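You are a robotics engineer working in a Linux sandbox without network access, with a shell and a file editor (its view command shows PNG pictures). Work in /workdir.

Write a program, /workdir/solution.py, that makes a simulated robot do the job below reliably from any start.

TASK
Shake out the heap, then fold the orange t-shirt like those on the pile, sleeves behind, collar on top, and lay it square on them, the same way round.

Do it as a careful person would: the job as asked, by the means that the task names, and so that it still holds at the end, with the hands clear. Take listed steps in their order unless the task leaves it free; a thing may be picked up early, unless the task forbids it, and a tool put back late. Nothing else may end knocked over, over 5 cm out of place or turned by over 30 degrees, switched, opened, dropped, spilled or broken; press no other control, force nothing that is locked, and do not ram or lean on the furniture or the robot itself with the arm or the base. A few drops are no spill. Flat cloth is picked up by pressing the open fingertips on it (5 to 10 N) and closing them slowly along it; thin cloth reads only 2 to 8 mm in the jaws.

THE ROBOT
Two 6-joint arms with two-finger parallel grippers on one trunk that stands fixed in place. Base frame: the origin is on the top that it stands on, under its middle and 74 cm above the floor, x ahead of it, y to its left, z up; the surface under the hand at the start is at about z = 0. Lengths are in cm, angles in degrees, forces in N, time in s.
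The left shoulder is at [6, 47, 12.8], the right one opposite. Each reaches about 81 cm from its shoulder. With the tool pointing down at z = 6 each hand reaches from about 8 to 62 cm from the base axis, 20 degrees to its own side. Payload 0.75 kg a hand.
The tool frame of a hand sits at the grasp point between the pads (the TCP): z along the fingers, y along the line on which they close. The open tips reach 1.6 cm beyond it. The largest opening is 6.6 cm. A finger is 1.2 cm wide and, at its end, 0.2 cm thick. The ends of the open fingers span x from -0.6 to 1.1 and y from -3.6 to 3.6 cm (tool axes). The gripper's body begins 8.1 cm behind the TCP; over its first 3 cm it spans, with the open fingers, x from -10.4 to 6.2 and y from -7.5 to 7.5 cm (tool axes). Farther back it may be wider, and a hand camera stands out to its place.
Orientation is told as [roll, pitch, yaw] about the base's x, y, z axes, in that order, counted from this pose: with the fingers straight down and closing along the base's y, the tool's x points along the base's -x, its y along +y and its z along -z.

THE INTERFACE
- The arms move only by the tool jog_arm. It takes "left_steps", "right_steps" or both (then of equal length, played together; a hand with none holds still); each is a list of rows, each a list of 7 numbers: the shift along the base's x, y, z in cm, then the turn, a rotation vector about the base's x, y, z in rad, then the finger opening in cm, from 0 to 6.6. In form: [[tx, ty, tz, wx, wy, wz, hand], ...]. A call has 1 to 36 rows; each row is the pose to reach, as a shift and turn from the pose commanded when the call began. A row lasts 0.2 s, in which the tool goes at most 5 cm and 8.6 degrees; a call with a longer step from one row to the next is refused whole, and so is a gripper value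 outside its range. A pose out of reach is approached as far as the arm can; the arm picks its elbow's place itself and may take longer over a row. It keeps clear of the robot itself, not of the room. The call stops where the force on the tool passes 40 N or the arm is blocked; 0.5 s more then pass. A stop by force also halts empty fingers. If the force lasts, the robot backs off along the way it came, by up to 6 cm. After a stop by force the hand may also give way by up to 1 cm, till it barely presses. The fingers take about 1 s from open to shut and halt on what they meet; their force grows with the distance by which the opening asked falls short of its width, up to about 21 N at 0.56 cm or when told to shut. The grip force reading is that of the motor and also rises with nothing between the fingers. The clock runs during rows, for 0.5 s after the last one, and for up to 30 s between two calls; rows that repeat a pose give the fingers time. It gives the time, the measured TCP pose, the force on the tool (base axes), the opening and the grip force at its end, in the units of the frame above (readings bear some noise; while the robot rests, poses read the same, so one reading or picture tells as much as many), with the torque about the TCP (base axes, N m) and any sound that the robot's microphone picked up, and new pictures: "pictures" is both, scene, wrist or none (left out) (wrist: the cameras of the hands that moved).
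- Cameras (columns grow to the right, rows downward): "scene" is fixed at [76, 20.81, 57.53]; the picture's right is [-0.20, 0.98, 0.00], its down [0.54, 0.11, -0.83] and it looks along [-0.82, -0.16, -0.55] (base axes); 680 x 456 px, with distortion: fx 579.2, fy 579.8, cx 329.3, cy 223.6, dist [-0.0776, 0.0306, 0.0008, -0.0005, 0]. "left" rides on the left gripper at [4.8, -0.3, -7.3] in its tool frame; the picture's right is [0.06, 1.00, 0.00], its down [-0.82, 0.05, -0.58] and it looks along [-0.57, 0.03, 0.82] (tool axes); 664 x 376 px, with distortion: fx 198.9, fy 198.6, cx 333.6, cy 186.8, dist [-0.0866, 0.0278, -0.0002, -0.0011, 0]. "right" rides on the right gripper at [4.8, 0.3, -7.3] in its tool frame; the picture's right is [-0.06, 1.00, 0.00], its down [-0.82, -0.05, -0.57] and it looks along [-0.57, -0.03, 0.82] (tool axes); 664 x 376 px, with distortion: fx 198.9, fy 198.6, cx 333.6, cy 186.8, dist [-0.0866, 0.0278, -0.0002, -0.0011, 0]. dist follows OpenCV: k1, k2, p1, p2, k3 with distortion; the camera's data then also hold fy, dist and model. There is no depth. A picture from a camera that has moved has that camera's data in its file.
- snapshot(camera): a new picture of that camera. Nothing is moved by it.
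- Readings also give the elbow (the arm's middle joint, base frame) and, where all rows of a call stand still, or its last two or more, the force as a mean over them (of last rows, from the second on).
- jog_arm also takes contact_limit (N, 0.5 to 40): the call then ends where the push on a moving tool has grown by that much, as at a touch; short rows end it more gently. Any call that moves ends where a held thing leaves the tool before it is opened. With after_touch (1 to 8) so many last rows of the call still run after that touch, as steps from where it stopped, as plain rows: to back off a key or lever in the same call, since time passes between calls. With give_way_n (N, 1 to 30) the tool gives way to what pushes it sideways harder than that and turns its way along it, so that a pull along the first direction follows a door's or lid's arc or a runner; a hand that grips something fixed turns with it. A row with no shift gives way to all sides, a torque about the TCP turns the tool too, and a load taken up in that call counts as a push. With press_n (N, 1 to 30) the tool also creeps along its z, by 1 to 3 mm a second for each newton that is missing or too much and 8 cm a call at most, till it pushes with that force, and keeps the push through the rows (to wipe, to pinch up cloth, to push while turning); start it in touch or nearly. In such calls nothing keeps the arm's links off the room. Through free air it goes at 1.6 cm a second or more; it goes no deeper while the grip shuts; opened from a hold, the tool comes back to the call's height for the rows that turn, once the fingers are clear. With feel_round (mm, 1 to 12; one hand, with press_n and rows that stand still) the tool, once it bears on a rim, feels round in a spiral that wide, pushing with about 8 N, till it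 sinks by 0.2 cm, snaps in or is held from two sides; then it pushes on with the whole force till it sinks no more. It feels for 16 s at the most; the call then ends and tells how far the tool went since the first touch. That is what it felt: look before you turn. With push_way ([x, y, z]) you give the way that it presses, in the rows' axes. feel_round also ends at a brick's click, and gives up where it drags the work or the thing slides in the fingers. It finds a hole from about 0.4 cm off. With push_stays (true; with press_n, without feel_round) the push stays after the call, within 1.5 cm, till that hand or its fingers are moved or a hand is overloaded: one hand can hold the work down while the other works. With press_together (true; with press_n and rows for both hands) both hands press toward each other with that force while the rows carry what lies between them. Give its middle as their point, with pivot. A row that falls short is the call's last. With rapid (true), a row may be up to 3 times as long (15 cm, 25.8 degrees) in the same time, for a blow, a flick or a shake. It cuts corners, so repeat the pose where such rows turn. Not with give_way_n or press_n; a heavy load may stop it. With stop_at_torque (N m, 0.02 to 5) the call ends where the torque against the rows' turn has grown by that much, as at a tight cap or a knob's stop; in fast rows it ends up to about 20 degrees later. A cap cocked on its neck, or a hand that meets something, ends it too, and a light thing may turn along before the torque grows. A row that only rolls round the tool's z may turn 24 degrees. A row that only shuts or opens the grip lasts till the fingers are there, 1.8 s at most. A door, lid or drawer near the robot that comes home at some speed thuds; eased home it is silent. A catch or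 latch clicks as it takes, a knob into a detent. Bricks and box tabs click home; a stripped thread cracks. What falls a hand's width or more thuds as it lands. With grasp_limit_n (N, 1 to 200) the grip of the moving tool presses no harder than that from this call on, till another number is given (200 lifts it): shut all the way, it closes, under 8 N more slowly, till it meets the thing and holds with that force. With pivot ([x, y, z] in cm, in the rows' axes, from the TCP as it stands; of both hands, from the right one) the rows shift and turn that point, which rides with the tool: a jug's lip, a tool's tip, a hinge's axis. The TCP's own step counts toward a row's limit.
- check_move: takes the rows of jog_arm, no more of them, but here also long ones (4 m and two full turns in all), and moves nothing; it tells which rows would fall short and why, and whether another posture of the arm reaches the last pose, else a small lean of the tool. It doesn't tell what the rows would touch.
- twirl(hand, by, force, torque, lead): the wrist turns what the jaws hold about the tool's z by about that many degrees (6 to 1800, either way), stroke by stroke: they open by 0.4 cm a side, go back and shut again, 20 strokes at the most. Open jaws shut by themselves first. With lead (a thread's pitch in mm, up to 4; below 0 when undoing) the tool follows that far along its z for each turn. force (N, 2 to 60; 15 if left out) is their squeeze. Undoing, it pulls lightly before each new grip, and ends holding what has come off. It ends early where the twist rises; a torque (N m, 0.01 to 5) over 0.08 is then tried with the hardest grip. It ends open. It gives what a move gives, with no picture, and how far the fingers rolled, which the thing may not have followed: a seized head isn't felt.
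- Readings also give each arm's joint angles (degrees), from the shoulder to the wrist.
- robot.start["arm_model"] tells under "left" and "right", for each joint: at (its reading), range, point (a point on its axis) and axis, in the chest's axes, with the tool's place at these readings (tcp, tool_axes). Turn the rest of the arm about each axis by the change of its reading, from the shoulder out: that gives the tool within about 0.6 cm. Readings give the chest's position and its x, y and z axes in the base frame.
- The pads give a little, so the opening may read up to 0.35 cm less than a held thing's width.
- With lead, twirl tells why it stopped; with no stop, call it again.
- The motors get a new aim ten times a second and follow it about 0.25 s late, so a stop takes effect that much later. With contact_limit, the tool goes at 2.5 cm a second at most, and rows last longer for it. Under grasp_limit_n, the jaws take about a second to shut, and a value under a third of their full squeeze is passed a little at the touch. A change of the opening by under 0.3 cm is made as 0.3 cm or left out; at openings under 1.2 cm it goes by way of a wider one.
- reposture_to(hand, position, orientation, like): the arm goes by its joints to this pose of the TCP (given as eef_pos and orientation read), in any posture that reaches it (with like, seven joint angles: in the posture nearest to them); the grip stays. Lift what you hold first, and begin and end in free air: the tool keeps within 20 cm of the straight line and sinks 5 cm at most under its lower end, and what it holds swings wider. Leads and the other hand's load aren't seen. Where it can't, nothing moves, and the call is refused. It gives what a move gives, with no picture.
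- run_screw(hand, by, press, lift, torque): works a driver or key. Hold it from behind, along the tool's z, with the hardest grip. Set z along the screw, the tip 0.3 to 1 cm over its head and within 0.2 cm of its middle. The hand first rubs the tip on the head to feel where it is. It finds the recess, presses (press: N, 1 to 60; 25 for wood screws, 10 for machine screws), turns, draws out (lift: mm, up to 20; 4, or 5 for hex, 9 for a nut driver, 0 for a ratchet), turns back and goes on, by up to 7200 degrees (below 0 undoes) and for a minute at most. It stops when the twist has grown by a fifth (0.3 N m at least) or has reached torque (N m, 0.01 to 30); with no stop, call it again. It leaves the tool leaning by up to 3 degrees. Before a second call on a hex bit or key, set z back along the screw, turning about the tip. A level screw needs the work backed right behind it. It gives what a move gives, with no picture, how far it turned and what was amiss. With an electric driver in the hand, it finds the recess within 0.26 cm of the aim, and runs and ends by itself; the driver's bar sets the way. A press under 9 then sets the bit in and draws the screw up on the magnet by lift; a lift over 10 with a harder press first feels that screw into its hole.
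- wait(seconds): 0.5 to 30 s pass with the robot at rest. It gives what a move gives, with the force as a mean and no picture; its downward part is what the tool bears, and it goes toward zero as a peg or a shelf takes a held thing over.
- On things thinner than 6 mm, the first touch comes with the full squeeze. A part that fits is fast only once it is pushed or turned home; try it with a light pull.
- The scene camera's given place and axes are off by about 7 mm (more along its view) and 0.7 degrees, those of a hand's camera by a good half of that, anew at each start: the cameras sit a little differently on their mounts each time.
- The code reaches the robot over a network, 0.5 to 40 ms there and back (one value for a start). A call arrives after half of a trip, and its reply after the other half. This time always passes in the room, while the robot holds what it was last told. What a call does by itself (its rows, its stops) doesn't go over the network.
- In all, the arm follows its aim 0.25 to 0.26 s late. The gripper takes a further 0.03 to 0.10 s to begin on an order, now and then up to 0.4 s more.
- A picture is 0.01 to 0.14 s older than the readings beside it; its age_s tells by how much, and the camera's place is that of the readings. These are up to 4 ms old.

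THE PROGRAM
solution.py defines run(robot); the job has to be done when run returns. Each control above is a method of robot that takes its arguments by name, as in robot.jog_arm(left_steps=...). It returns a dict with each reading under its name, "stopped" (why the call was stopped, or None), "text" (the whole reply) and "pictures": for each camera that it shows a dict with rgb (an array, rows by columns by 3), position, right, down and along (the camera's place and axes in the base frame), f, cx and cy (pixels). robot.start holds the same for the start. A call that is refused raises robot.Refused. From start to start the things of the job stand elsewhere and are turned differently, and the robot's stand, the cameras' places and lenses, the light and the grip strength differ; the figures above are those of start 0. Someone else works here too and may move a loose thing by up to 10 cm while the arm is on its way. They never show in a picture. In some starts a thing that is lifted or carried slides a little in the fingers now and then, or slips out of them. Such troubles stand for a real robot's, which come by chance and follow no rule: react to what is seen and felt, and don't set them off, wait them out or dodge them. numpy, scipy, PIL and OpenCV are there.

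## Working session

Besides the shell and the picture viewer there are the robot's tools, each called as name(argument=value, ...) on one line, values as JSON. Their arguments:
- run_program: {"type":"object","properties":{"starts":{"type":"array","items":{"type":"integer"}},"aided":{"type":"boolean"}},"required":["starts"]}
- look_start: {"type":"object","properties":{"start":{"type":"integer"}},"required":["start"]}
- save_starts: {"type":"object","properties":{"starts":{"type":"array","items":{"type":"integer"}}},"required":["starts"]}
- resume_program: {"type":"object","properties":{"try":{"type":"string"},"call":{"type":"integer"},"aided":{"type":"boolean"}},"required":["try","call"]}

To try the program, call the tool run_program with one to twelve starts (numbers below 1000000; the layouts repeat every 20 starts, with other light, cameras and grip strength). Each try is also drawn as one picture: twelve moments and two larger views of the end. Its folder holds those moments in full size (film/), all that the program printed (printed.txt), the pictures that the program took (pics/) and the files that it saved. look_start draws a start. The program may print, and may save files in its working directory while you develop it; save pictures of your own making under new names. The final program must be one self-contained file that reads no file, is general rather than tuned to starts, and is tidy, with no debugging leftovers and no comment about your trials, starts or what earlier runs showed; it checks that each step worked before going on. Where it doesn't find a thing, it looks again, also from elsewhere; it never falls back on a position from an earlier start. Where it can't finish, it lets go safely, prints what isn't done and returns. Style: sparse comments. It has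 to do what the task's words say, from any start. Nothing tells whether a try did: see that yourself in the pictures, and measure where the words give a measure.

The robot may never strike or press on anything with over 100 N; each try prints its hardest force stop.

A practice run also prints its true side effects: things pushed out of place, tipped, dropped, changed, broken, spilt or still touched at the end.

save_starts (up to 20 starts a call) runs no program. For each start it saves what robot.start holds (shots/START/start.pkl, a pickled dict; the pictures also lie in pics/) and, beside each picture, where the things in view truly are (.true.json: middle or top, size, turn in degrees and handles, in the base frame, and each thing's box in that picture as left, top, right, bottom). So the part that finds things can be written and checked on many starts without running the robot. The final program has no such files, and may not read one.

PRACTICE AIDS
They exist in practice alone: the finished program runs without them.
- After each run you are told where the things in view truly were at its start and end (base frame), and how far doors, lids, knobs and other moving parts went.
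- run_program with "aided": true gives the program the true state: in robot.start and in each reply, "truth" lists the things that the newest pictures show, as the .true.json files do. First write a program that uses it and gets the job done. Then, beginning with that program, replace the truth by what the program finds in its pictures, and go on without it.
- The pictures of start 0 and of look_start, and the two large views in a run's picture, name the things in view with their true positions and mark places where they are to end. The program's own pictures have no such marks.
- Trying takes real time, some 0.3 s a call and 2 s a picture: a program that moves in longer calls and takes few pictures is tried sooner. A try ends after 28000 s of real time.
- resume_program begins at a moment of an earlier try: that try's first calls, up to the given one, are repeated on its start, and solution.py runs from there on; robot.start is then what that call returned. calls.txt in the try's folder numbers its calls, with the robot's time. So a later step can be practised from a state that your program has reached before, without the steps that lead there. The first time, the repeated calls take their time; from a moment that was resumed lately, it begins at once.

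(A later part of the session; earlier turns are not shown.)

```bash
cd /workdir && python3 tools/judge.py 063; cat src/y_dev.py; cat src/z1.py src/z2.py src/z3.py src/z4.py; ls tools
```

```text
  83 size-pile [ 0.2 -1.1] edges l r far near [-0.6 -0.2  0.2  0.1] stick [0.2 0.4 0.8 0.4] turn 1 fill 0.94 true neck [11.6  0.3]
  85 size-pile [1.9 0.9] edges l r far near [0.9 0.1 0.7 1.1] stick [0.7 0.7 1.4 0.2] turn 3 fill 0.87 true neck [11.7 -0.4]
  87 size-pile [-0.5  2.2] edges l r far near [ 2.4 -0.3  0.  -0.3] stick [1.4 0.8 1.1 0.3] turn -1 fill 0.86 true neck [10.2  0.2]
  91 size-pile [1.6 2. ] edges l r far near [1.6 0.5 0.7 1. ] stick [0.4 0.4 1.  0.2] turn 0 fill 0.92 true neck [11.9  0.2]
  92 size-pile [ 0.8 -0.2] edges l r far near [ 0.5 -0.2  0.5  0.2] stick [0.6 0.4 0.8 0.8] turn 3 fill 0.91 true neck [12.1  0.9]
  93 size-pile [ 1.3 -0.2] edges l r far near [ 0.2 -0.3  0.1  1.2] stick [0.3 0.2 1.2 0.2] turn 1 fill 0.92 true neck [10.9  1.5]
  96 size-pile [1.7 1.3] edges l r far near [1.1 0.6 0.4 1.3] stick [0.3 0.8 0.7 0.5] turn 3 fill 0.90 true neck [11.1 -0.3]
  97 size-pile [1.  0.4] edges l r far near [-0.7  1.1 -0.3  1.3] stick [0.2 0.4 0.7 0.3] turn 0 fill 0.94 true neck [12.1 -0.4]
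  98 size-pile [0.5 0. ] edges l r far near [ 0.5 -0.1  0.9 -0.2] stick [0.1 0.3 0.9 0.3] turn 2 fill 0.94 true neck [11.9  0.6]
 100 size-pile [1.4 0.5] edges l r far near [ 1.2 -0.5 -0.2  1.9] stick [0.5 0.4 0.6 0.4] turn 3 fill 0.92 true neck [10.9  0.9]
 106 size-pile [0.3 0.4] edges l r far near [ 0.3  0.   0.9 -0.4] stick [0.6 0.4 0.8 0.3] turn -2 fill 0.91 true neck [11.8 -0.1]
 108 size-pile [0.6 0.7] edges l r far near [1.  0.2 0.4 0.3] stick [0.3 0.7 1.  0.4] turn -6 fill 0.89 true neck [10.5 -0.7]
# ================================================================ development only
import time, pickle, os
_log = open('log.txt', 'a')
def log(*a): print(*a, file=_log, flush=True)
np.set_printoptions(precision=1, suppress=True)

class Proxy:
    def __init__(s, robot):
        s.r, s.start, s.Refused, s.calls, s.t0, s.tr = robot, robot.start, robot.Refused, 0, time.time(), {}
        s.note(robot.start)
    def note(s, res):
        for t in res.get('truth') or []:
            s.tr[t['name'] + (str(round(t['centre'][2])) if 'folded' in t['name'] else '')] = t
    def jog_arm(s, **kw):
        import sys
        f = sys._getframe(2)
        while f.f_code.co_name in ('move', 'shift', 'abreast', 'play', 'take_end'): f = f.f_back
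        s.calls += 1
        try: res = s.r.jog_arm(**kw)
        except s.Refused as e: log('REFUSED', f.f_code.co_name, e); raise
        s.note(res)
        hs = [h for h in HANDS if h + '_steps' in kw]
        log('#%d [%s] t=%.1f r=%.0f n=%d' % (s.calls, f.f_code.co_name, res['t'], time.time() - s.t0, len(kw[hs[0] + '_steps'])), ' | '.join('%s %s %s F%s w%s' % (h[0], np.array(res[h + '_eef_pos']), np.round(res[h + '_orientation']).astype(int), np.round(res[h + '_ft_force']).astype(int), res[h + '_gripper_width']) for h in hs))
        for l in res['text'].split('\n'):
            if not l.startswith(('t:', 'left_', 'right_', 'chest', 'left joints allow', 'right joints allow', 'stops so far')): log('      >', l)
        return res
    def reposture_to(s, **kw):
        s.calls += 1; log('REPOSTURE', kw); return s.r.reposture_to(**kw)
    def snapshot(s, **kw):
        s.calls += 1; return s.r.snapshot(**kw)
    def snap(s, tag='', cam='scene'):
        res = s.r.snapshot(camera=cam); s.calls += 1; s.note(res)
        cv2.imwrite('s%03d_%s.png' % (s.calls, tag), res['pictures'][cam]['rgb'][..., ::-1])
    def shirt(s):
        return s.tr.get('orange t-shirt')

def mosaic(views, z, pile=None):
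    total = np.zeros(GX.shape); acc = np.zeros(GX.shape + (3,))
    for v in views:
        im = cv2.remap(np.dstack([v.rgb, v.clear]).astype(np.float32), *v.project(np.dstack([GX, GY, np.full_like(GX, z)])), cv2.INTER_LINEAR)
        seen = im[..., 3] > .99
        if pile: seen &= ~hidden_by(v, pile, z)
        h = v.p[2] - z; steep = h * h / (h * h + (GX - v.p[0]) ** 2 + (GY - v.p[1]) ** 2)
        w = np.minimum(cv2.distanceTransform(seen.astype(np.uint8), cv2.DIST_L2, 3) / 10, 1) * steep ** 6 / h ** 2
        total += w; acc += im[..., :3] * w[..., None]
    return np.clip(acc / np.maximum(total, 1e-15)[..., None], 0, 255).astype(np.uint8)[..., ::-1].copy()

_from_above = from_above
LAST = {}
def from_above(views, z, pile=None):
    LAST.update(views=views, z=z, pile=pile)
    return _from_above(views, z, pile)

class Dev(Folder):
    def __init__(s, robot):
        s.px = Proxy(robot); super().__init__(s.px); s.name = None
    def dump(s):
        if s.name: pickle.dump(s.data, open(s.name + '.pkl', 'wb'))
    def survey(s, z=0.6):
        sight = super().survey(z); t = s.px.shirt()
        s.name = 'o%03d' % s.px.calls
        cv2.imwrite(s.name + '.png', mosaic(LAST['views'], LAST['z'], LAST['pile']))
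        pose, score = match_pattern(sight.mask) if z < .7 else (np.zeros(3), 0)
        s.data = dict(mask=sight.mask, print=sight.face_up, pose=pose, score=score, truth=t, mat=s.mat, pile=tuple(s.pile), lane=s.lane, marks=[])
        s.dump(); b = block_round(sight.mask, 0, 0)
        log('SURVEY', s.name, 'area %.0f up %d' % (area(sight.mask), sight.face_up), *(('score %.2f' % score, pose, 'flaws %.0f %.0f' % flaws(sight.mask, pose)) if z < .7 else (b.pose, np.array(b[1:3]), 'fill %.2f' % fill_of(sight.mask, b))), t and (t['lies_open'], t['top_z']))
        return sight
    def set_down(s, touches, *a, **k):
        if s.name and touches and all(touches.values()):
            s.data['marks'] += [(h, t.point, t.rotation[:2, 1]) for h, t in touches.items()]; s.dump()
        return super().set_down(touches, *a, **k)
    def find_pile(s):
        r = super().find_pile()
        t = max([t for t in s.px.tr.values() if 'folded' in t['name']], key=lambda t: t['centre'][2], default=None)
        log('PILE', s.pile.pose, np.array(s.pile[1:]), 'true', t and (t['centre'], t['yaw'] + 90))
        cv2.imwrite('q%03d.png' % s.px.calls, mosaic(LAST['views'], LAST['z']))
        return r
    def abreast(s, half, stops, *a, **k):
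        import sys
        super().abreast(half, stops, *a, **k)
        if sys._getframe(1).f_code.co_name == 'lay_on_pile' and (len(stops) == 3 or stops[0][0] == 13 or stops[0][2] == 35):
            s.px.snap('hang'); t = s.px.shirt(); log('HANG', stops[-1], [s.arms.position(h).round(2).tolist() for h in HANDS], t and t.get('neck'))
    def misfit(s, model):
        r = None
        try: r = super().misfit(model); return r
        finally:
            cv2.imwrite('q%03d.png' % s.px.calls, mosaic(LAST['views'], LAST['z']))
            s.px.snap('laid'); log('LAID', r and (round(r[0], 1), r[1], r[2].pose), s.px.shirt())
    def put_down(s):
        import sys
        log('TROUBLE', repr(sys.exc_info()[1])); s.px.snap('trouble'); super().put_down()
    def open_further(s, *a):
        r = super().open_further(*a); log('STEP', len(s.taken), s.taken[-1]); return r
    def find_places(s):
        super().find_places(); log('PLACES', s.mat, s.arms.arm['left'].offsets, s.arms.arm['right'].offsets, s.pile)
    def fold_edge(s, mask, pose, *a):
        log('FOLD', np.array(a, float)); return super().fold_edge(mask, pose, *a)
    def let_go(s, wipes):
        import sys
        who = sys._getframe(1).f_code.co_name
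        if who == 'lay_on_pile' or (who == 'carry_over' and len(wipes) == 2):
            s.px.snap('pre_' + who); t = s.px.shirt(); log('PRE', who, [s.arms.position(h).round(2).tolist() for h in HANDS], t and t.get('neck'))
        return super().let_go(wipes)
LAST_START, GIVE_UP = 700, 1000
def inspect(job):
    try:
        views = job.look_at(job.pile.pose[:2]); cv2.imwrite('e_top.png', mosaic(views, 6.0)); cv2.imwrite('e_raw.png', views[0].rgb[..., ::-1])
        views = job.look({'left': at(place(job.pile.pose, [-4, -17]), 14)}, -70, 25); cv2.imwrite('e_side.png', views[0].rgb[..., ::-1])
        job.arms.move({'left': [Way(at(job.arms.position('left'), 24))]})
    except Exception as e: log('INSPECT', repr(e))
def run(robot):
    job = Dev(robot)
    try: job.work()
    except Exception:
        import traceback; log('CRASH', traceback.format_exc()); print('CRASH')
    inspect(job); job.px.snap('end'); log('END', job.px.shirt())
def restore(job, run, survey, pile=None):
    d = '/workdir/runs/' + run; D = pickle.load(open(f'{d}/{survey}.pkl', 'rb'))
    l = [l for l in open(d + '/log.txt') if l.startswith('PLACES')][0]
    g = [np.array(x.split(), float) for x in re.findall(r'\[([^\]]*)\]', l)[:3]]
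    job.mat, job.lane = D['mat'], D['lane']; job.arms.arm['left'].offsets, job.arms.arm['right'].offsets = g[1:3]
    job.pile = Block(*D['pile'])
    return D
def variant():
    L = open('/tmp/v.txt').read().strip().split('\n'); open('/tmp/v.txt', 'w').write('\n'.join(L[1:] or L)); log('VARIANT', L[0]); return eval(L[0])
def run(robot):
    V = variant(); job = Dev(robot); D = restore(job, *V['src'])
    half = job.span() / 2
    P = Rotation.from_euler('y', -V.get('pitch', 0), degrees=True).as_matrix()
    job.arms.move({h: [Way((x, job.lane + half * SIDE[h], z), P @ tool(-86 * SIDE[h], 16)) for x, z in [(49.5, 4.5 + V.get('up', 0))] + V['stops']] for h in HANDS})
    job.px.snap('a')
    if 'ways' in V:
        job.arms.move({h: [Way(job.arms.position(h) + [dx, dy * SIDE[h], dz], opening=o, rows=n) for dx, dy, dz, o, n in V['ways']] for h in HANDS})
    else: job.let_go({h: np.array([V['wipe'], 0.8 * SIDE[h]]) for h in HANDS})
    job.px.snap('b')
    mask = job.survey().mask; pose = match_pattern(mask)[0]
    for i in range(V.get('folds', 0)):
        f = list(job.next_fold(mask, pose)); f[1] = V.get('along', f[1])
        job.fold_edge(mask, pose, *f); mask = job.survey(1.0).mask
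def run(robot):
    job = Dev(robot); job.find_places(); out = []
    y = job.mat[1]
    P = [(20,14,0,0,30),(45,14,0,0,24),(35,14,-90,0,22),(35,14,-90,30,22),(50,13,-70,30,20),(22,14,-60,10,20),(24,20,-130,20,22),(40,20,-150,0,22),(45,15,-30,30,20),(30,20,30,0,22),(32,14,-86,50,40),(30,14,0,0,32)]
    for x,dy,yaw,lean,z in P:
        try: r = job.arms.move({h: [Way((x, y+dy*SIDE[h], z), tool(yaw*SIDE[h], lean), 6.6)] for h in HANDS}, pictures='wrist')
        except Trouble as e: log(e); continue
        for h in HANDS: out.append((h, r['pictures'][h], r[h+'_joint angles'], job.arms.position(h), job.arms.rotation(h)))
    pickle.dump((job.mat, out, robot.start['arm_model']), open('cal.pkl', 'wb'))
def restore(job, run, survey, pile=None):
    d = '/workdir/runs/' + run; D = pickle.load(open(f'{d}/{survey}.pkl', 'rb'))
    l = [l for l in open(d + '/log.txt') if l.startswith('PLACES')][0]
    g = [np.array(x.split(), float) for x in re.findall(r'\[([^\]]*)\]', l)[:3]]
    job.mat, job.lane = D['mat'], D['lane']; job.arms.arm['left'].offsets, job.arms.arm['right'].offsets = g[1:3]
    job.pile = Block(*D['pile'])
    return D
def variant():
    L = open('/tmp/v.txt').read().strip().split('\n'); open('/tmp/v.txt', 'w').write('\n'.join(L[1:] or L)); log('VARIANT', L[0]); return eval(L[0])
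def run(robot):
    V = variant(); job = Dev(robot); D = restore(job, '051_start70', 'o046')
    mask = job.survey().mask; pose = match_pattern(mask)[0]
    for side in (1, -1):
        job.fold_edge(mask, pose, side, V['along'], job.pile.width / 2 + V.get('crease', .2), V.get('inset', 1.0), V.get('height', 4.0), V.get('onward', 0)); mask = job.survey(1.0).mask
after.py
all.py
build.sh
cal1.py
col.py
col2.py
data.py
ends.py
exp.sh
fake.py
fit1.py
folds.py
grid.py
gripw.py
hang.py
hemc.py
judge.py
kin.py
kin2.py
laid.py
last.sh
layinfo.py
mont.py
orth.py
pics.py
pinches.py
prelift.py
rel.py
seq.py
shear.py
sides.py
steps.sh
three.py
widths.py
```

```bash
cd /workdir && sed -n '150,380p' runs/063_start87/calls.txt | awk '{printf "%s:%s ", $1,$2} END{print ""}'; ls runs/063_start87/pics | grep png | tr '\n' ' '; ls runs/063_start87/film
```

```text
150:389.4 151:392.3 152:395.5 153:396.5 154:397.2 155:397.9 156:398.6 157:399.3 158:400.4 159:403.0 160:406.2 161:406.9 162:407.6 163:408.3 164:409.1 165:409.8 166:410.9 167:414.0 168:417.2 169:417.9 170:419.1 171:419.8 172:420.5 173:421.2 174:422.3 175:424.9 176:428.2 177:428.9 178:429.6 179:430.3 180:431.0 181:431.8 182:432.9 183:435.4 184:438.6 185:439.4 186:440.1 187:440.8 188:441.5 189:442.2 190:443.4 191:445.9 192:449.1 193:449.8 194:450.9 195:451.6 196:452.4 197:453.1 198:454.2 199:456.9 200:460.2 201:461.0 202:461.9 203:462.6 204:463.3 205:464.0 206:465.2 207:468.0 208:471.2 209:472.1 210:472.8 211:473.5 212:474.3 213:475.0 214:476.1 215:479.0 216:482.3 217:483.5 218:486.7 219:487.4 220:488.1 221:488.8 222:489.6 223:490.3 224:491.4 225:494.1 226:497.3 227:498.0 228:498.8 229:499.5 230:500.2 231:500.9 232:502.0 233:504.6 234:507.8 235:508.5 236:509.2 237:509.9 238:511.0 239:511.8 240:512.9 241:515.8 242:519.0 243:519.8 244:520.5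 245:521.2 246:521.9 247:522.6 248:523.7 249:526.2 250:529.5 251:530.2 252:530.9 253:531.6 254:532.3 255:533.0 256:534.1 257:537.0 258:540.3 259:541.0 260:541.7 261:542.4 262:543.1 263:543.9 264:545.0 265:547.5 266:550.7 267:551.5 268:552.2 269:552.9 270:554.0 271:554.7 272:556.0 273:559.0 274:562.2 275:562.9 276:563.6 277:564.4 278:565.3 279:566.0 280:567.1 281:569.6 282:573.0 283:573.7 284:574.4 285:575.1 286:575.8 287:576.5 288:577.7 289:580.3 290:583.5 291:584.2 292:584.9 293:585.7 294:586.4 295:587.1 296:588.2 297:591.1 298:593.9 299:595.0 300:598.5 301:599.2 302:599.9 303:600.6 304:601.3 305:602.0 306:603.2 307:606.1 308:609.3 309:610.2 310:611.0 311:611.7 312:612.4 313:613.1 314:614.2 315:616.7 316:620.0 317:620.7 318:621.4 319:622.1 320:622.8 321:623.5 322:624.7 323:627.6 324:630.8 325:631.5 326:632.7 327:633.4 328:634.1 329:634.8 330:636.1 331:639.0 332:642.3 333:643.0 334:643.7 335:644.4 336:645.1 337:645.8 338:647.0 339:649.5 340:652.7 341:653.4 342:654.1 343:654.8 344:655.6 345:656.3 346:657.4 347:659.9 348:663.1 349:663.8 350:664.6 351:665.3 352:666.0 353:666.7 354:667.8 355:670.3 356:673.5 357:674.5 358:675.2 359:675.9 360:676.6 361:677.3 362:678.4 363:681.2 364:684.4 365:685.3 366:686.0 367:687.0 368:687.7 369:688.4 370:689.5 371:692.0 372:695.2 373:696.1 374:696.9 375:697.6 376:698.3 377:699.0 378:700.1 379:703.0 380:706.4 
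000_left.png 000_right.png 000_scene.png 001_scene.png 002_left.png 002_right.png 003_left.png 003_right.png 004_left.png 004_right.png 006_left.png 007_left.png 009_left.png 009_right.png 010_left.png 010_right.png 023_left.png 023_right.png 025_left.png 025_right.png 042_left.png 042_right.png 044_left.png 044_right.png 060_left.png 060_right.png 061_left.png 061_right.png 077_left.png 077_right.png 078_left.png 078_right.png 087_left.png 087_right.png 088_left.png 088_right.png 096_left.png 096_right.png 097_left.png 097_right.png 106_left.png 106_right.png 107_left.png 107_right.png 116_left.png 116_right.png 117_left.png 117_right.png 125_left.png 125_right.png 126_left.png 126_right.png 132_left.png 132_right.png 133_left.png 133_right.png 139_left.png 139_right.png 140_left.png 140_right.png 146_left.png 146_right.png 147_left.png 147_right.png 150_left.png 154_left.png 159_left.png 178_left.png 179_left.png 183_left.png 188_left.png 196_left.png 205_left.png 213_left.png 222_left.png 230_left.png 239_left.png 247_left.png 256_left.png 258_left.png 266_left.png 275_left.png 283_left.png 291_left.png 300_left.png 308_left.png 317_left.png 325_left.png 333_left.png 342_left.png 344_left.png 352_left.png 360_left.png 369_left.png 377_left.png 385_left.png 394_left.png 402_left.png 410_left.png 419_left.png 427_left.png 00_0s.png
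01_18s.png
02_59s.png
03_83s.png
04_115s.png
05_170s.png
06_216s.png
07_305s.png
08_382s.png
09_473s.png
10_649s.png
11_706s.png
```

View /workdir/runs/063_start87/film.png

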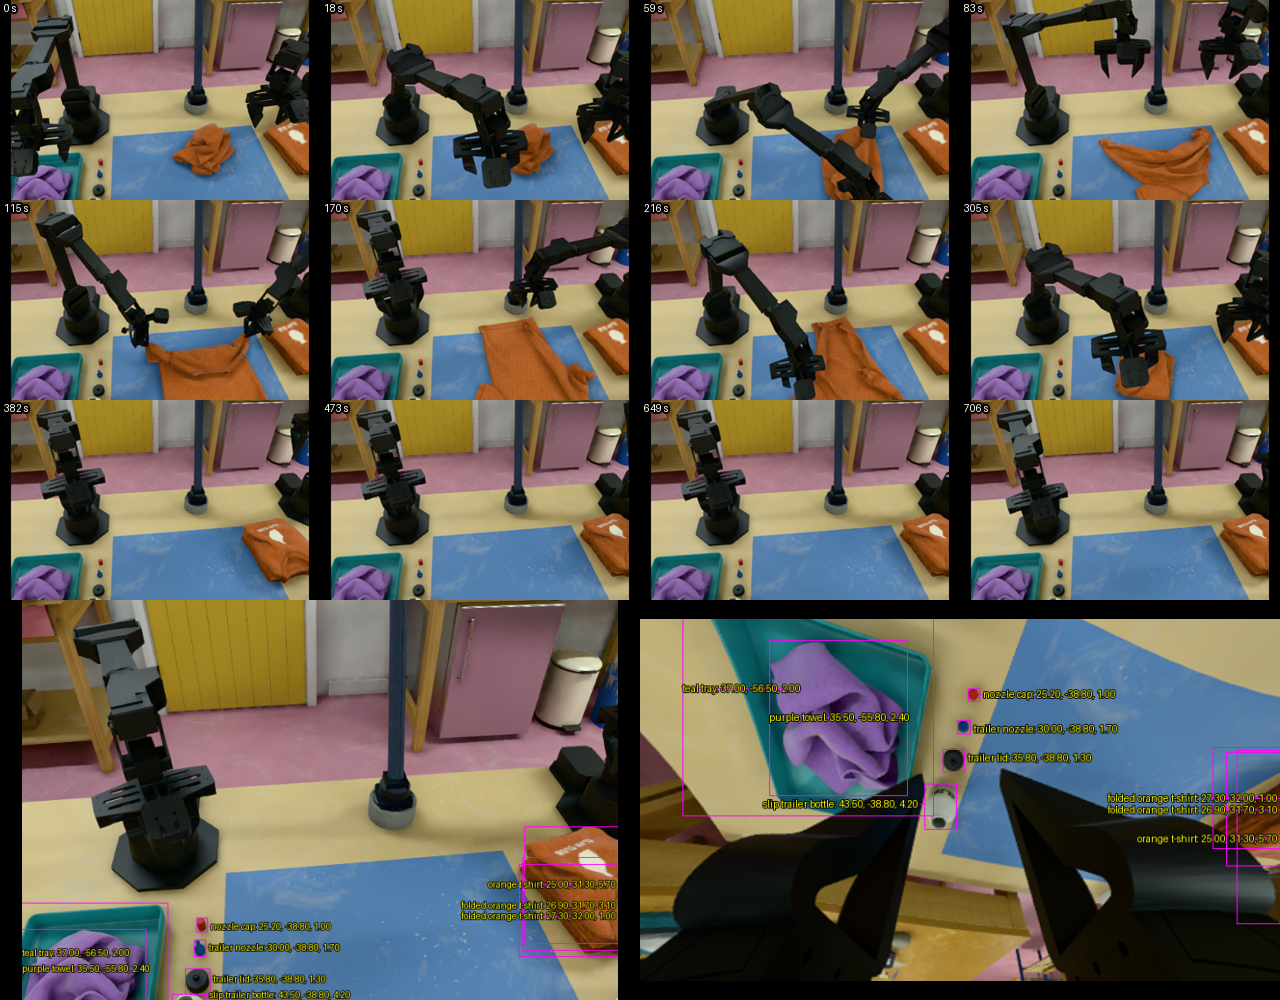

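```bash
cd /workdir && cat tools/widths.py; echo ------; cat tools/sides.py; echo ------; cat tools/kin.py; echo ------; cat tools/fake.py; nproc
```

```text
exec(open('/workdir/tools/data.py').read())
np.set_printoptions(precision=1,suppress=True,linewidth=220)
rows={0:[],1:[]}
for r in sys.argv[1:]:
  for d in sorted(glob.glob('runs/%s*'%r)):
    last=None; on=False
    for l in open(d+'/log.txt'):
        if l.startswith('SURVEY'):
            f=l.split()[1]; last=pickle.load(open(f'{d}/{f}.pkl','rb'))
            if last['score']: pose=last['pose']; on=False
        if l.startswith('FOLD'): on=True
        if '[carry_over]' in l and ' | ' in l and on:
            on=False; b=block_round(last['mask'],pose[2],0)
            E=np.array([extent(last['mask'],pose,1,a) for a in (-18,-12,-6,0,6,12)]); far=abs(pose[2])>90
            rows[int(far)].append(E); print(d[5:],'far' if far else 'near','%.1f %.1f'%b[1:3],'w',np.ptp(E,axis=1),'c(+left)',E.mean(1)*(-1 if far else 1))
for k in rows:
    if rows[k]: E=np.array(rows[k]); print(k,np.ptp(E,axis=2).mean(0),np.ptp(E,axis=2).std(0),E.mean((0,2))*(-1 if k else 1))
------
# usage: sides.py RUN starts scale : flat, after hem folds, strip, packet
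exec(open('/workdir/tools/data.py').read())
ims=[];n=[]
for k in sys.argv[2].split(','):
    d='runs/%s_start%s'%(sys.argv[1],k); seqs=[]; on=False
    for l in open(d+'/log.txt'):
        if l.startswith('SURVEY'):
            last=l.split()[1]
            if on: seqs[-1].append(last)
        if l.startswith('FOLD'):
            if not on: seqs.append([last]); on=True; 
            nf=len(seqs[-1]); seqs[-1]=seqs[-1]; NF=nf
            if len(seqs[-1])>0: globals().setdefault('N',{})[(k,len(seqs))]=nf
        if l.startswith(('LAID','TROUBLE')): on=False
    for i,s in enumerate(seqs):
        nf=N[(k,i+1)]
        for f in [s[0],s[2],s[nf],s[nf+1] if len(s)>nf+1 else None]:
            if not f: ims.append(np.zeros((10,10,3),np.uint8)); n.append(''); continue
            im=cv2.imread(f'{d}/{f}.png'); D=pickle.load(open(f'{d}/{f}.pkl','rb')); y0=int(to_cells(np.array([0,D['lane']]))[0]); c=lambda p: tuple(int(v) for v in np.round(to_cells(np.array(p[:2],float))))
            for m in D['marks']: cv2.line(im,c(m[1]-2*m[2]),c(m[1]+2*m[2]),(255,255,255) if m[0]=='left' else (255,255,0),1)
            if D['truth']:
                for p in D['truth']['own_corners'][:2]: cv2.circle(im,c(p),2,(0,0,0),-1)
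            ims.append(im[50:315,y0-112:y0+112]); n.append('%s %s z%s'%(k,f,D['truth'] and D['truth']['top_z']))
mont(ims,int(os.environ.get('C',8)),'v/a.png',float(sys.argv[3]),n)
------
exec(open('/workdir/tools/fake.py').read())
import traceback
class K(Folder):
    def let_go(s,w):
        super().let_go(w); who=sys._getframe(1).f_code.co_name
        if len(sys.argv)>1 and len(w)==2: print('   ',who,*[(s.arms.position(h).round(),np.round(s.arms.reading[h+'_orientation'])) for h in w])
    def survey(s,z=.6):
        s.look_over_mat(); m=s.script.pop(0) if len(s.script)>1 else s.script[0]; return Sight(m,False)
    def misfit(s,m): s.n=getattr(s,"n",0)+1; return 0,np.array([0,[0,4,-4,2][s.n%4]]),s.pile
    def print_shows(s): return rng.random()<.5
    def find_pile(s): s.look({'left': at(s.pile.pose[:2]-[7,0],37)})
    def slide_packet(s,packet,goal):
        d=goal[:2]-packet.pose[:2]; turn=np.clip(wrap(goal[2]-packet.pose[2]),-90,90) if norm(d)<9 else 0
        s.script=[filled(rectangle(np.r_[goal[:2],packet.pose[2]+turn],22.5,19))]; return super().slide_packet(packet,goal)
print_on=lambda v,p: None
rng=np.random.default_rng(0); V=globals().get('V',{}); V.update(globals().get('VARIANTS',[{}])[-1])
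for mat,pile in (((32,-7.5),(25.5,26.5,12)),((42,2.5),(32.6,45.7,11)),((42,-7.5),(31.8,26.6,22)),((42,-7.5),(35.4,35,-20)),((42,2.5),(31.5,34.9,22))):
  for ang in (0,180):
    j=K(Proxy(Fake())); j.mat=np.r_[mat,0,48,55]; j.pile=Block(np.array(pile,float),22.2,18.3,3.6); BAD.clear()
    for a in j.arms.arm.values(): a.offsets=rng.normal(size=6)*[1.5,.6,.6,5,2,2]
    j.make_room()
    pose=np.array([35.5,j.lane,ang]); flat=filled(place(pose,PATTERN)); strip=filled(rectangle(pose,43.5,19))
    try:
        j.script=[flat]; sight=j.survey()
        j.shake_out('left',[j.stance('left',(30,0),0)]); j.shake_out('right',[j.stance('right',(30,0),0)])
        j.open_further(sight,pose,.7,None); j.taken=['tip']; j.open_further(sight,pose,.7,None); assert j.taken[-1]=='hem'
        for w in (21,14,9):
            for o in (0,1): j.spread([j.facing(np.array([20,j.lane+w]),np.array([20,j.lane-w]))],o,4.5 if w==14 else 2.5)
        t0=j.arms.reading['t']
        a,b=within(pose,np.dstack([GX,GY])).transpose(2,0,1)
        j.script=[flat&~((a<0)&(b>9.5)),flat&~((a<0)&(abs(b)>9.5)),flat&~((a<0)&(abs(b)>9.5))&(b<9.5),strip,filled(rectangle(np.r_[place(pose,[10.5,0]),ang],22.5,19))]
        j.stack(*j.ready_packet(*j.fold_in_half(j.fold_sides(flat,pose),ang))); t1=j.arms.reading['t']; j.take_off_pile(); j.arms.move({"left":[Way(opening=0)]}); j.put_down(); j.put_pile_back()
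        print(mat,pile,ang,'t',round(t1-t0),BAD[:3])
    except Exception: print(mat,pile,ang,traceback.format_exc()[-700:])
------
# kinematic stand-in: checks row limits and joint continuity
import sys,pickle,glob,os,time
os.makedirs('/tmp/fake',exist_ok=True); src=open('/workdir/solution.py').read(); os.chdir('/tmp/fake')
if os.path.exists('log.txt'): os.remove('log.txt')
exec(src)
BAD=[]
class Fake:
    class Refused(Exception): pass
    def __init__(s,k=3):
        s.start=pickle.load(open(f'/workdir/shots/{k}/start.pkl','rb')); s.s=dict(s.start); s.s['pictures']={}
    def jog_arm(s,**kw):
        r=dict(s.s); k=3 if kw.get('rapid') else 1
        f=sys._getframe(2)
        while f.f_code.co_name in ('move','shift','abreast','play'): f=f.f_back
        for h in HANDS:
            rows=kw.get(h+'_steps')
            if rows is None: continue
            a=np.array(rows); assert 1<=len(a)<=36
            assert norm(np.diff(np.r_[np.zeros((1,3)),a[:,:3]],axis=0)).max()<=5*k
            Rs=Rotation.from_rotvec(np.r_[np.zeros((1,3)),a[:,3:6]]); assert np.degrees((Rs[1:]*Rs[:-1].inv()).magnitude()).max()<=8.6*k
            R0=Rotation.from_euler('xyz',r[h+'_orientation'],degrees=True)
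            P=r[h+'_eef_pos']+np.r_[np.zeros((1,3)),a[:,:3]]; R=(Rs*R0).as_matrix()@FINGERS_DOWN; A=Arm(h)
            q=A.joints(P,R); good=A.can_take(P,R,-0.9)
            if not good[1:].all(): i=good[1:].argmin()+1; BAD.append((f.f_code.co_name,'infeasible',h,P[i].round(),q[i].round()))
            if np.abs(np.diff(q,axis=0)).max()>45: i=np.abs(np.diff(q,axis=0)).max(1).argmax(); BAD.append((f.f_code.co_name,'jump',h,P[i].round(),q[i].round(),q[i+1].round()))
            r[h+'_eef_pos']=list(r[h+'_eef_pos']+a[-1,:3]); r[h+'_orientation']=list((Rs[-1]*R0).as_euler('xyz',degrees=True)); r[h+'_gripper_width']=max(.4,round(a[-1,6],1))
        r['t']+=len(a)*.2+.5; r['text']='t:'; s.s=r; return r
def fake_look(s,spots,inward=0,lean=0):
    s.arms.move({h:[Way(p,tool(-inward*SIDE[h],lean),6.6)] for h,p in spots.items()}); return []
Workplace.look=fake_look
2
```

```bash
cd /workdir && awk 'length>120{print FILENAME": "FNR": "length}' src/[a-x]_*.py; ls -d runs/06* | tr '\n' ' '
```

```text
src/b_arms.py: 177: 121
src/c_eyes.py: 27: 121
src/c_eyes.py: 40: 127
src/d_shape.py: 37: 128
src/e_job.py: 3: 123
src/e_job.py: 87: 131
src/e_job.py: 145: 128
src/e_job.py: 202: 121
src/e_job.py: 208: 122
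src/e_job.py: 248: 121
src/g_fold.py: 64: 121
src/g_fold.py: 86: 124
src/g_fold.py: 89: 131
src/g_fold.py: 99: 123
src/g_fold.py: 132: 132
src/g_fold.py: 146: 130
runs/060_start70 runs/061_start70 runs/062_start73 runs/062_start74 runs/062_start75 runs/062_start79 runs/062_start80 runs/062_start81 runs/062_start82 runs/062_start84 runs/062_start86 runs/062_start88 runs/062_start89 runs/062_start90 runs/063.truth runs/063_start100 runs/063_start106 runs/063_start108 runs/063_start83 runs/063_start85 runs/063_start87 runs/063_start91 runs/063_start92 runs/063_start93 runs/063_start96 runs/063_start97 runs/063_start98 
```

```bash
cd /workdir && python3 tools/widths.py 062 2>&1 | tail -20; grep -h "^FOLD" runs/062_*/log.txt | head -80 | tr '\n' ';'
```

```text
062_start73 far 41.7 19.3 w [16.7 19.1 18.7 18.2 18.2 18.2] c(+left) [0.8 0.2 0.2 0.4 0.4 0.6]
062_start74 near 42.2 20.9 w [16.7 17.9 18.9 19.1 18.9 20.7] c(+left) [-0.8 -0.7 -0.9 -1.1 -0.9 -0.9]
062_start75 far 42.3 19.7 w [17.2 18.6 18.6 18.8 18.4 18. ] c(+left) [ 1.2  0.4 -0.6 -0.7 -0.4 -0.3]
062_start79 near 41.8 19.8 w [15.6 16.5 18.  18.2 18.6 19.4] c(+left) [-0.7 -0.5 -0.3 -0.2 -0.2  0.2]
062_start80 far 42.7 18.4 w [17.4 18.4 17.9 17.2 17.2 17. ] c(+left) [0.8 0.5 0.2 0.2 0.2 0.3]
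062_start81 far 43.4 19.1 w [15.8 17.8 18.2 18.  18.4 18.4] c(+left) [1.7 1.1 0.4 0.4 0.2 0.3]
062_start82 near 41.8 19.6 w [15.6 16.2 16.4 17.2 18.4 19.6] c(+left) [-0.6 -0.3 -0.2 -0.5 -0.7 -1.1]
062_start84 far 43.4 18.4 w [17.6 18.  17.8 17.  16.7 17.2] c(+left) [-0.2 -0.4 -0.3  0.1  0.1  0.6]
062_start86 far 42.6 20.2 w [20.2 19.  18.4 17.8 17.6 17.8] c(+left) [-0.7 -0.1 -0.1  0.3  0.3  0.7]
062_start88 far 42.3 17.9 w [17.5 17.6 17.2 16.  15.8 16.2] c(+left) [-1.  -0.4 -0.4 -0.2  0.6  0.4]
062_start88 far 42.9 19.7 w [16.9 17.6 18.3 17.7 17.8 17.4] c(+left) [ 1.3  0.2 -0.9 -1.  -0.7 -0.6]
062_start89 far 42.7 19.4 w [15.4 17.6 19.2 19.  18.5 18. ] c(+left) [-0.6 -0.1 -0.4 -0.8 -0.9 -0.7]
062_start90 far 42.2 18.8 w [16.9 18.  18.  17.2 17.5 17.2] c(+left) [1.1 0.2 0.2 0.3 0.5 0.8]
0 [16.  16.9 17.8 18.2 18.6 19.9] [0.5 0.7 1.  0.8 0.2 0.6] [-0.7 -0.5 -0.4 -0.6 -0.6 -0.6]
1 [17.2 18.2 18.2 17.7 17.6 17.6] [1.2 0.5 0.5 0.8 0.8 0.6] [ 0.4  0.2 -0.2 -0.1  0.   0.2]
FOLD [  1.  -18.8   9.9   1.    3.2   1. ];FOLD [ -1.  -20.    9.9   1.    3.2   1. ];FOLD [ 1.   6.6 10.3  1.5  4.6  1.5];FOLD [-1.   4.6 10.3  1.5  4.6  1.5];FOLD [  1.  -16.    9.6   1. ];FOLD [ -1.  -16.    9.6   1. ];FOLD [ 1.   5.9 10.4  1.5  4.6  1.5];FOLD [-1.   5.6 10.4  1.5  4.6  1.5];FOLD [  1.  -20.    9.7   1.    3.2   1. ];FOLD [ -1.  -20.    9.7   1.    3.2   1. ];FOLD [ 1.   6.2 10.1  1.5  4.6  1.5];FOLD [-1.   5.  10.1  1.5  4.6  1.5];FOLD [  1.  -16.    9.2   1. ];FOLD [ -1.  -16.    9.2   1. ];FOLD [ 1.   3.9 10.   1.5  4.6  1.5];FOLD [-1.   7.7 10.   1.5  4.6  1.5];FOLD [  1.  -19.9   9.6   1.    3.2   1. ];FOLD [ -1.  -19.8   9.6   1.    3.2   1. ];FOLD [ 1.   5.7 10.   1.5  4.6  1.5];FOLD [-1.   5.2 10.   1.5  4.6  1.5];FOLD [  1.  -20.    9.9   1.    3.2   1. ];FOLD [ -1.  -19.8   9.9   1.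    3.2   1. ];FOLD [ 1.   5.2 10.3  1.5  4.6  1.5];FOLD [-1.   5.7 10.3  1.5  4.6  1.5];FOLD [ -1.  -18.2   9.3   1. ];FOLD [  1.  -16.    9.5   1. ];FOLD [ -1.  -16.    9.5   1. ];FOLD [ 1.   4.9 10.3  1.5  4.6  1.5];FOLD [-1.   6.4 10.3  1.5  4.6  1.5];FOLD [  1.  -20.    9.6   1.    3.2   1. ];FOLD [ -1.  -20.    9.6   1.    3.2   1. ];FOLD [ 1.   6.4 10.   1.5  4.6  1.5];FOLD [  1.  -19.8   9.6   1.    3.2   1. ];FOLD [-1.   4.9 10.   1.5  4.6  1.5];FOLD [ -1.  -21.5   9.    1. ];FOLD [  1.  -20.    9.8   1.    3.2   1. ];FOLD [ -1.  -20.    9.8   1.    3.2   1. ];FOLD [ 1.   5.2 10.2  1.5  4.6  1.5];FOLD [-1.   5.3 10.2  1.5  4.6  1.5];FOLD [  1.  -19.9   9.5   1.    3.2   1. ];FOLD [ -1.  -19.4   9.5   1.    3.2   1. ];FOLD [1.  4.3 9.9 1.5 4.6 1.5];FOLD [-1.   3.2  9.9  1.5  4.6  1.5];FOLD [ -1.  -18.4   9.5   1.    3.2   1. ];FOLD [  1.  -21.    8.9   1. ];FOLD [  1.  -20.    9.5   1.    3.2   1. ];FOLD [ -1.  -20.    9.5   1.    3.2   1. ];FOLD [1.  5.8 9.9 1.5 4.6 1.5];FOLD [-1.   4.   9.9  1.5  4.6  1.5];FOLD [  1.  -18.    9.5   1.    3.2   1. ];FOLD [ -1.  -20.    9.5   1.    3.2   1. ];FOLD [1.  4.6 9.9 1.5 4.6 1.5];FOLD [-1.   5.   9.9  1.5  4.6  1.5];FOLD [  1.  -14.2   8.9   1. ];FOLD [  1.  -16.    8.9   1. ];FOLD [  1.  -19.9   9.7   1.    3.2   1. ];FOLD [ -1.  -20.    9.7   1.    3.2   1. ];FOLD [ 1.   4.5 10.1  1.5  4.6  1.5];FOLD [-1.   3.4 10.1  1.5  4.6  1.5];
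```

```bash
cd /workdir && grep -l "take_off_pile\|TROUBLE" runs/06*/log.txt runs/05*/log.txt; grep -n "TROUBLE\|LAID\|SURVEY\|PILE\|STEP" runs/062_start88/log.txt | cut -c1-200 | head -60
```

```text
runs/062_start88/log.txt
runs/051_start64/log.txt
runs/051_start66/log.txt
runs/051_start68/log.txt
6:PILE [31.9 25.6 18.4] [21.8 17.5  4. ] true ([32.2, 26.0, 3.1], 19.0)
11:SURVEY o009 area 249 up 0 score 0.17 [ 19.5 -14.8   2.5] flaws 1104 0 (0.19, 10.9)
20:STEP 1 tip
23:SURVEY o019 area 634 up 1 score 0.37 [ 28.1   1.7 -66.6] flaws 553 0 (0.45, 4.4)
35:STEP 2 far
38:SURVEY o032 area 944 up 0 score 0.41 [ 26.1 -11.7 170.9] flaws 777 19 (0.67, 3.1)
50:STEP 3 hem
53:SURVEY o045 area 1129 up 1 score 0.49 [ 32.9 -10.6   1.4] flaws 128 0 (0.78, 2.3)
65:STEP 4 hem
68:SURVEY o058 area 1308 up 0 score 0.71 [ 36.9 -10.6 178.4] flaws 0 0 (0.9, 2.5)
78:SURVEY o066 area 1181 up 0 [ 37.9 -11.2 -15.3] [43.5 38.7] fill 0.70 (0.82, 4.5)
88:SURVEY o074 area 1041 up 0 [ 37.7 -13.  -31.4] [40.3 36.8] fill 0.70 (0.72, 5.4)
98:SURVEY o082 area 899 up 0 [ 40.1 -11.9 -31.6] [42.6 32.3] fill 0.65 (0.63, 5.4)
108:SURVEY o090 area 725 up 0 [39.9 -7.1 -7.5] [40.9 26.4] fill 0.67 (0.53, 5.7)
118:SURVEY o098 area 681 up 0 [ 39.4 -10.5  -7. ] [40.9 20. ] fill 0.83 (0.49, 5.5)
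128:SURVEY o106 area 676 up 0 [ 39.9 -10.6  -5.1] [42.3 17.9] fill 0.89 (0.48, 5.5)
138:SURVEY o115 area 339 up 0 [ 30.1 -10.2   0. ] [22.5 16.9] fill 0.89 (0.25, 7.7)
141:PILE [32.1 25.5 18.2] [22.1 17.8  3.6] true ([32.2, 26.0, 3.1], 19.0)
146:PILE [32.5 18.8  5.8] [22.1 17.8  3.6] true ([32.4, 19.0, 3.1], 4.0)
151:PILE [31.9 11.7 -8.7] [22.1 17.8  3.6] true ([32.2, 11.8, 3.1], -8.0)
173:LAID (np.float64(3.0), array([-0.9, -1.3]), array([ 31.2,  11.1, -19.9])) {'name': 'orange t-shirt', 'centre': [29.4, 11.1, 5.7], 'corners': [[42.1, 18.3, 5.8], [24.3, 21.7, 5.2], [17.6, 6.4, 6.0]
174:TROUBLE Trouble('the shirt does not lie square on the pile')
177:PILE [ 31.8  11.1 -20. ] [22.1 17.8  3.6] true ([32.2, 11.8, 3.1], -8.0)
182:PILE [ 35.1  23.9 -19.1] [22.1 17.8  3.6] true ([35.2, 24.1, 3.1], -9.0)
187:PILE [ 37.1  33.9 -18.4] [22.1 17.8  3.6] true ([36.9, 34.6, 3.1], -7.0)
192:PILE [ 30.5  23.1 -25. ] [22.1 17.8  3.6] true ([30.8, 23.3, 3.1], -15.0)
205:SURVEY o174 area 369 up 1 score 0.23 [ 34.8 -21.2  88.1] flaws 828 0 (0.27, 5.4)
214:STEP 5 tip
217:SURVEY o184 area 446 up 0 score 0.24 [ 25.4 -20.4  58.2] flaws 699 1 (0.33, 3.7)
231:STEP 6 far
234:SURVEY o198 area 627 up 0 score 0.35 [  18.3  -15.1 -133.1] flaws 945 0 (0.45, 3.6)
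246:STEP 7 far
249:SURVEY o211 area 887 up 0 score 0.38 [ 34.4 -10.4 178.6] flaws 597 0 (0.63, 5.5)
261:STEP 8 hem
264:SURVEY o224 area 832 up 1 score 0.39 [ 22.4 -17.2  49.7] flaws 349 0 (0.58, 5.0)
276:STEP 9 hem
279:SURVEY o237 area 924 up 0 score 0.39 [  34.4  -12.  -178.2] flaws 676 0 (0.65, 4.7)
292:STEP 10 far
295:SURVEY o251 area 1188 up 0 score 0.67 [ 31.1 -10.3 179.4] flaws 368 0 (0.84, 3.9)
307:STEP 11 hem
310:SURVEY o264 area 1391 up 1 score 0.81 [ 30.5 -12.4  -2.4] flaws 0 0 (0.96, 2.7)
322:STEP 12 hem
325:SURVEY o277 area 1357 up 0 score 0.74 [ 35.5  -9.9 174.9] flaws 6 0 (0.93, 2.7)
335:SURVEY o285 area 1191 up 0 [ 37.  -12.  -19.2] [43.6 40.4] fill 0.68 (0.83, 4.8)
345:SURVEY o293 area 1058 up 0 [ 36.5 -13.6 -28.1] [41.8 38.6] fill 0.66 (0.74, 4.7)
355:SURVEY o301 area 889 up 0 [ 38.2 -10.3 -28.2] [41.2 31.2] fill 0.69 (0.63, 4.5)
365:SURVEY o309 area 703 up 0 [ 38.3 -10.6  -0.4] [42.9 19.7] fill 0.83 (0.51, 5.1)
375:SURVEY o318 area 376 up 0 [ 28.6 -10.3  -5.7] [22.4 18.5] fill 0.90 (0.27, 5.6)
378:PILE [ 31.   23.5 -16.9] [22.1 17.8  3.6] true ([30.8, 23.3, 3.1], -15.0)
383:PILE [30.9 14.4  1.5] [22.1 17.8  3.6] true ([30.8, 14.5, 3.1], 2.0)
388:PILE [ 32.6  25.9 -10.2] [22.1 17.8  3.6] true ([32.5, 26.0, 3.1], -9.0)
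393:PILE [ 30.9  14.3 -15.3] [22.1 17.8  3.6] true ([31.0, 14.4, 3.1], -15.0)
415:LAID (np.float64(1.3), array([-0.2,  0.5]), array([ 30.6,  14.9, -15.1])) {'name': 'orange t-shirt', 'centre': [29.3, 15.0, 5.7], 'corners': [[43.2, 20.6, 5.2], [23.1, 26.0, 5.7], [17.8, 8.8, 4.8]
417:PILE [ 30.5  14.9 -14.7] [22.7 19.3  5.6] true ([30.9, 14.4, 3.1], -15.0)
422:PILE [32.3 25.4 11.3] [22.7 19.3  5.6] true ([32.4, 25.3, 3.1], 10.0)
```

```bash
cd /workdir && ls runs/063_start96/pics | grep png | tr '\n' ' '; echo; awk '{printf "%s:%s ", $1,$2} END{print ""}' runs/063_start96/calls.txt
```

```text
000_left.png 000_right.png 000_scene.png 001_scene.png 002_left.png 002_right.png 003_left.png 003_right.png 004_left.png 004_right.png 006_left.png 007_left.png 009_left.png 009_right.png 010_left.png 010_right.png 024_left.png 024_right.png 026_left.png 026_right.png 044_left.png 044_right.png 046_left.png 046_right.png 062_left.png 062_right.png 063_left.png 063_right.png 079_left.png 079_right.png 080_left.png 080_right.png 089_left.png 089_right.png 090_left.png 090_right.png 099_left.png 099_right.png 100_left.png 100_right.png 108_left.png 108_right.png 109_left.png 109_right.png 117_left.png 117_right.png 119_left.png 119_right.png 127_left.png 127_right.png 128_left.png 128_right.png 134_left.png 134_right.png 135_left.png 135_right.png 141_left.png 141_right.png 142_left.png 142_right.png 148_left.png 148_right.png 149_left.png 149_right.png 155_left.png 155_right.png 156_left.png 156_right.png 158_left.png 163_left.png 167_left.png 185_left.png 192_left.png 198_left.png 205_left.png 207_left.png 212_left.png 213_left.png 213_right.png 214_left.png 214_right.png 224_left.png 224_right.png 225_left.png 225_right.png 235_left.png 235_right.png 236_left.png 236_right.png 249_left.png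 249_right.png 251_left.png 251_right.png 264_left.png 264_right.png 265_left.png 265_right.png 278_left.png 278_right.png 279_left.png 279_right.png 292_left.png 292_right.png 293_left.png 293_right.png 301_left.png 301_right.png 302_left.png 302_right.png 310_left.png 310_right.png 311_left.png 311_right.png 318_left.png 318_right.png 319_left.png 319_right.png 327_left.png 327_right.png 328_left.png 328_right.png 335_left.png 335_right.png 336_left.png 336_right.png 339_left.png 343_left.png 347_left.png 364_left.png 365_left.png 369_left.png 373_left.png 
1:0.0 2:1.7 3:3.7 4:6.6 5:10.3 6:11.9 7:14.9 8:16.9 9:21.8 10:22.8 11:27.3 12:28.7 13:33.0 14:35.5 15:40.8 16:43.3 17:46.7 18:48.7 19:54.5 20:55.5 21:60.0 22:63.1 23:64.0 24:65.0 25:67.7 26:69.8 27:70.5 28:72.7 29:80.1 30:82.7 31:85.8 32:87.9 33:92.8 34:94.2 35:100.0 36:100.9 37:101.9 38:104.4 39:106.5 40:107.4 41:109.8 42:116.7 43:119.3 44:122.4 45:124.4 46:128.5 47:129.4 48:134.9 49:136.4 50:137.4 51:139.7 52:141.8 53:142.8 54:145.2 55:152.9 56:155.5 57:158.6 58:160.7 59:164.2 60:165.1 61:169.2 62:170.6 63:173.1 64:175.7 65:177.4 66:179.4 67:182.8 68:183.8 69:188.4 70:189.3 71:191.8 72:194.3 73:195.9 74:198.1 75:201.3 76:202.2 77:206.9 78:207.8 79:210.3 80:213.0 81:215.1 82:217.1 83:220.3 84:221.3 85:225.4 86:226.3 87:228.8 88:231.3 89:233.2 90:235.3 91:239.9 92:241.0 93:245.6 94:246.5 95:250.2 96:252.7 97:256.2 98:258.4 99:262.1 100:263.0 101:265.7 102:266.9 103:270.6 104:272.7 105:277.3 106:278.2 107:281.6 108:282.7 109:287.1 110:289.1 111:294.1 112:295.1 113:298.4 114:299.5 115:303.8 116:305.7 117:309.8 118:310.7 119:313.4 120:314.5 121:317.8 122:319.8 123:322.1 124:324.0 125:327.3 126:330.2 127:331.7 128:334.6 129:338.4 130:341.6 131:343.1 132:346.3 133:350.3 134:351.2 135:356.6 136:358.1 137:360.6 138:363.6 139:364.7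 140:365.6 141:366.5 142:367.8 143:369.4 144:370.5 145:371.3 146:373.8 147:376.9 148:380.0 149:384.1 150:385.0 151:388.2 152:389.3 153:390.2 154:393.3 155:397.2 156:398.1 157:401.2 158:402.4 159:403.3 160:406.5 161:410.5 162:411.4 163:414.5 164:415.7 165:416.6 166:419.8 167:422.9 168:424.0 169:427.7 170:430.9 171:432.5 172:435.4 173:437.0 174:439.1 175:442.8 176:443.8 177:448.1 178:449.5 179:453.4 180:456.0 181:461.9 182:464.4 183:468.1 184:470.2 185:472.9 186:473.8 187:482.7 188:483.6 189:487.2 190:489.7 191:494.8 192:497.3 193:500.7 194:502.6 195:507.8 196:508.7 197:515.1 198:516.0 199:517.0 200:519.9 201:522.0 202:522.9 203:525.2 204:532.8 205:535.3 206:538.6 207:540.6 208:545.0 209:546.7 210:552.2 211:553.1 212:554.0 213:557.2 214:559.3 215:560.0 216:562.5 217:568.9 218:571.4 219:574.5 220:577.1 221:581.0 222:582.2 223:587.2 224:588.1 225:589.1 226:591.7 227:593.8 228:594.5 229:597.0 230:604.4 231:606.9 232:610.2 233:612.1 234:616.5 235:617.4 236:622.6 237:624.0 238:624.9 239:627.4 240:629.5 241:630.2 242:632.6 243:638.9 244:641.4 245:644.4 246:646.9 247:650.9 248:651.8 249:656.2 250:659.8 251:660.7 252:663.3 253:666.0 254:668.5 255:670.5 256:673.2 257:674.1 258:678.3 259:679.2 260:681.7 261:684.5 262:687.4 263:689.6 264:692.1 265:693.0 266:697.6 267:698.6 268:701.1 269:703.6 270:705.5 271:707.5 272:710.7 273:711.6 274:716.5 275:717.5 276:720.0 277:722.7 278:724.8 279:726.8 280:731.3 281:732.2 282:737.4 283:738.3 284:741.1 285:743.6 286:746.6 287:748.6 288:751.0 289:752.9 290:756.6 291:759.3 292:760.9 293:764.0 294:767.8 295:770.7 296:772.3 297:775.5 298:778.9 299:779.8 300:785.2 301:786.6 302:789.3 303:792.2 304:793.6 305:794.6 306:795.5 307:797.0 308:798.5 309:799.8 310:800.7 311:803.2 312:806.3 313:809.3 314:810.2 315:813.8 316:816.5 317:818.0 318:821.0 319:824.6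 320:827.7 321:829.2 322:832.2 323:833.6 
```

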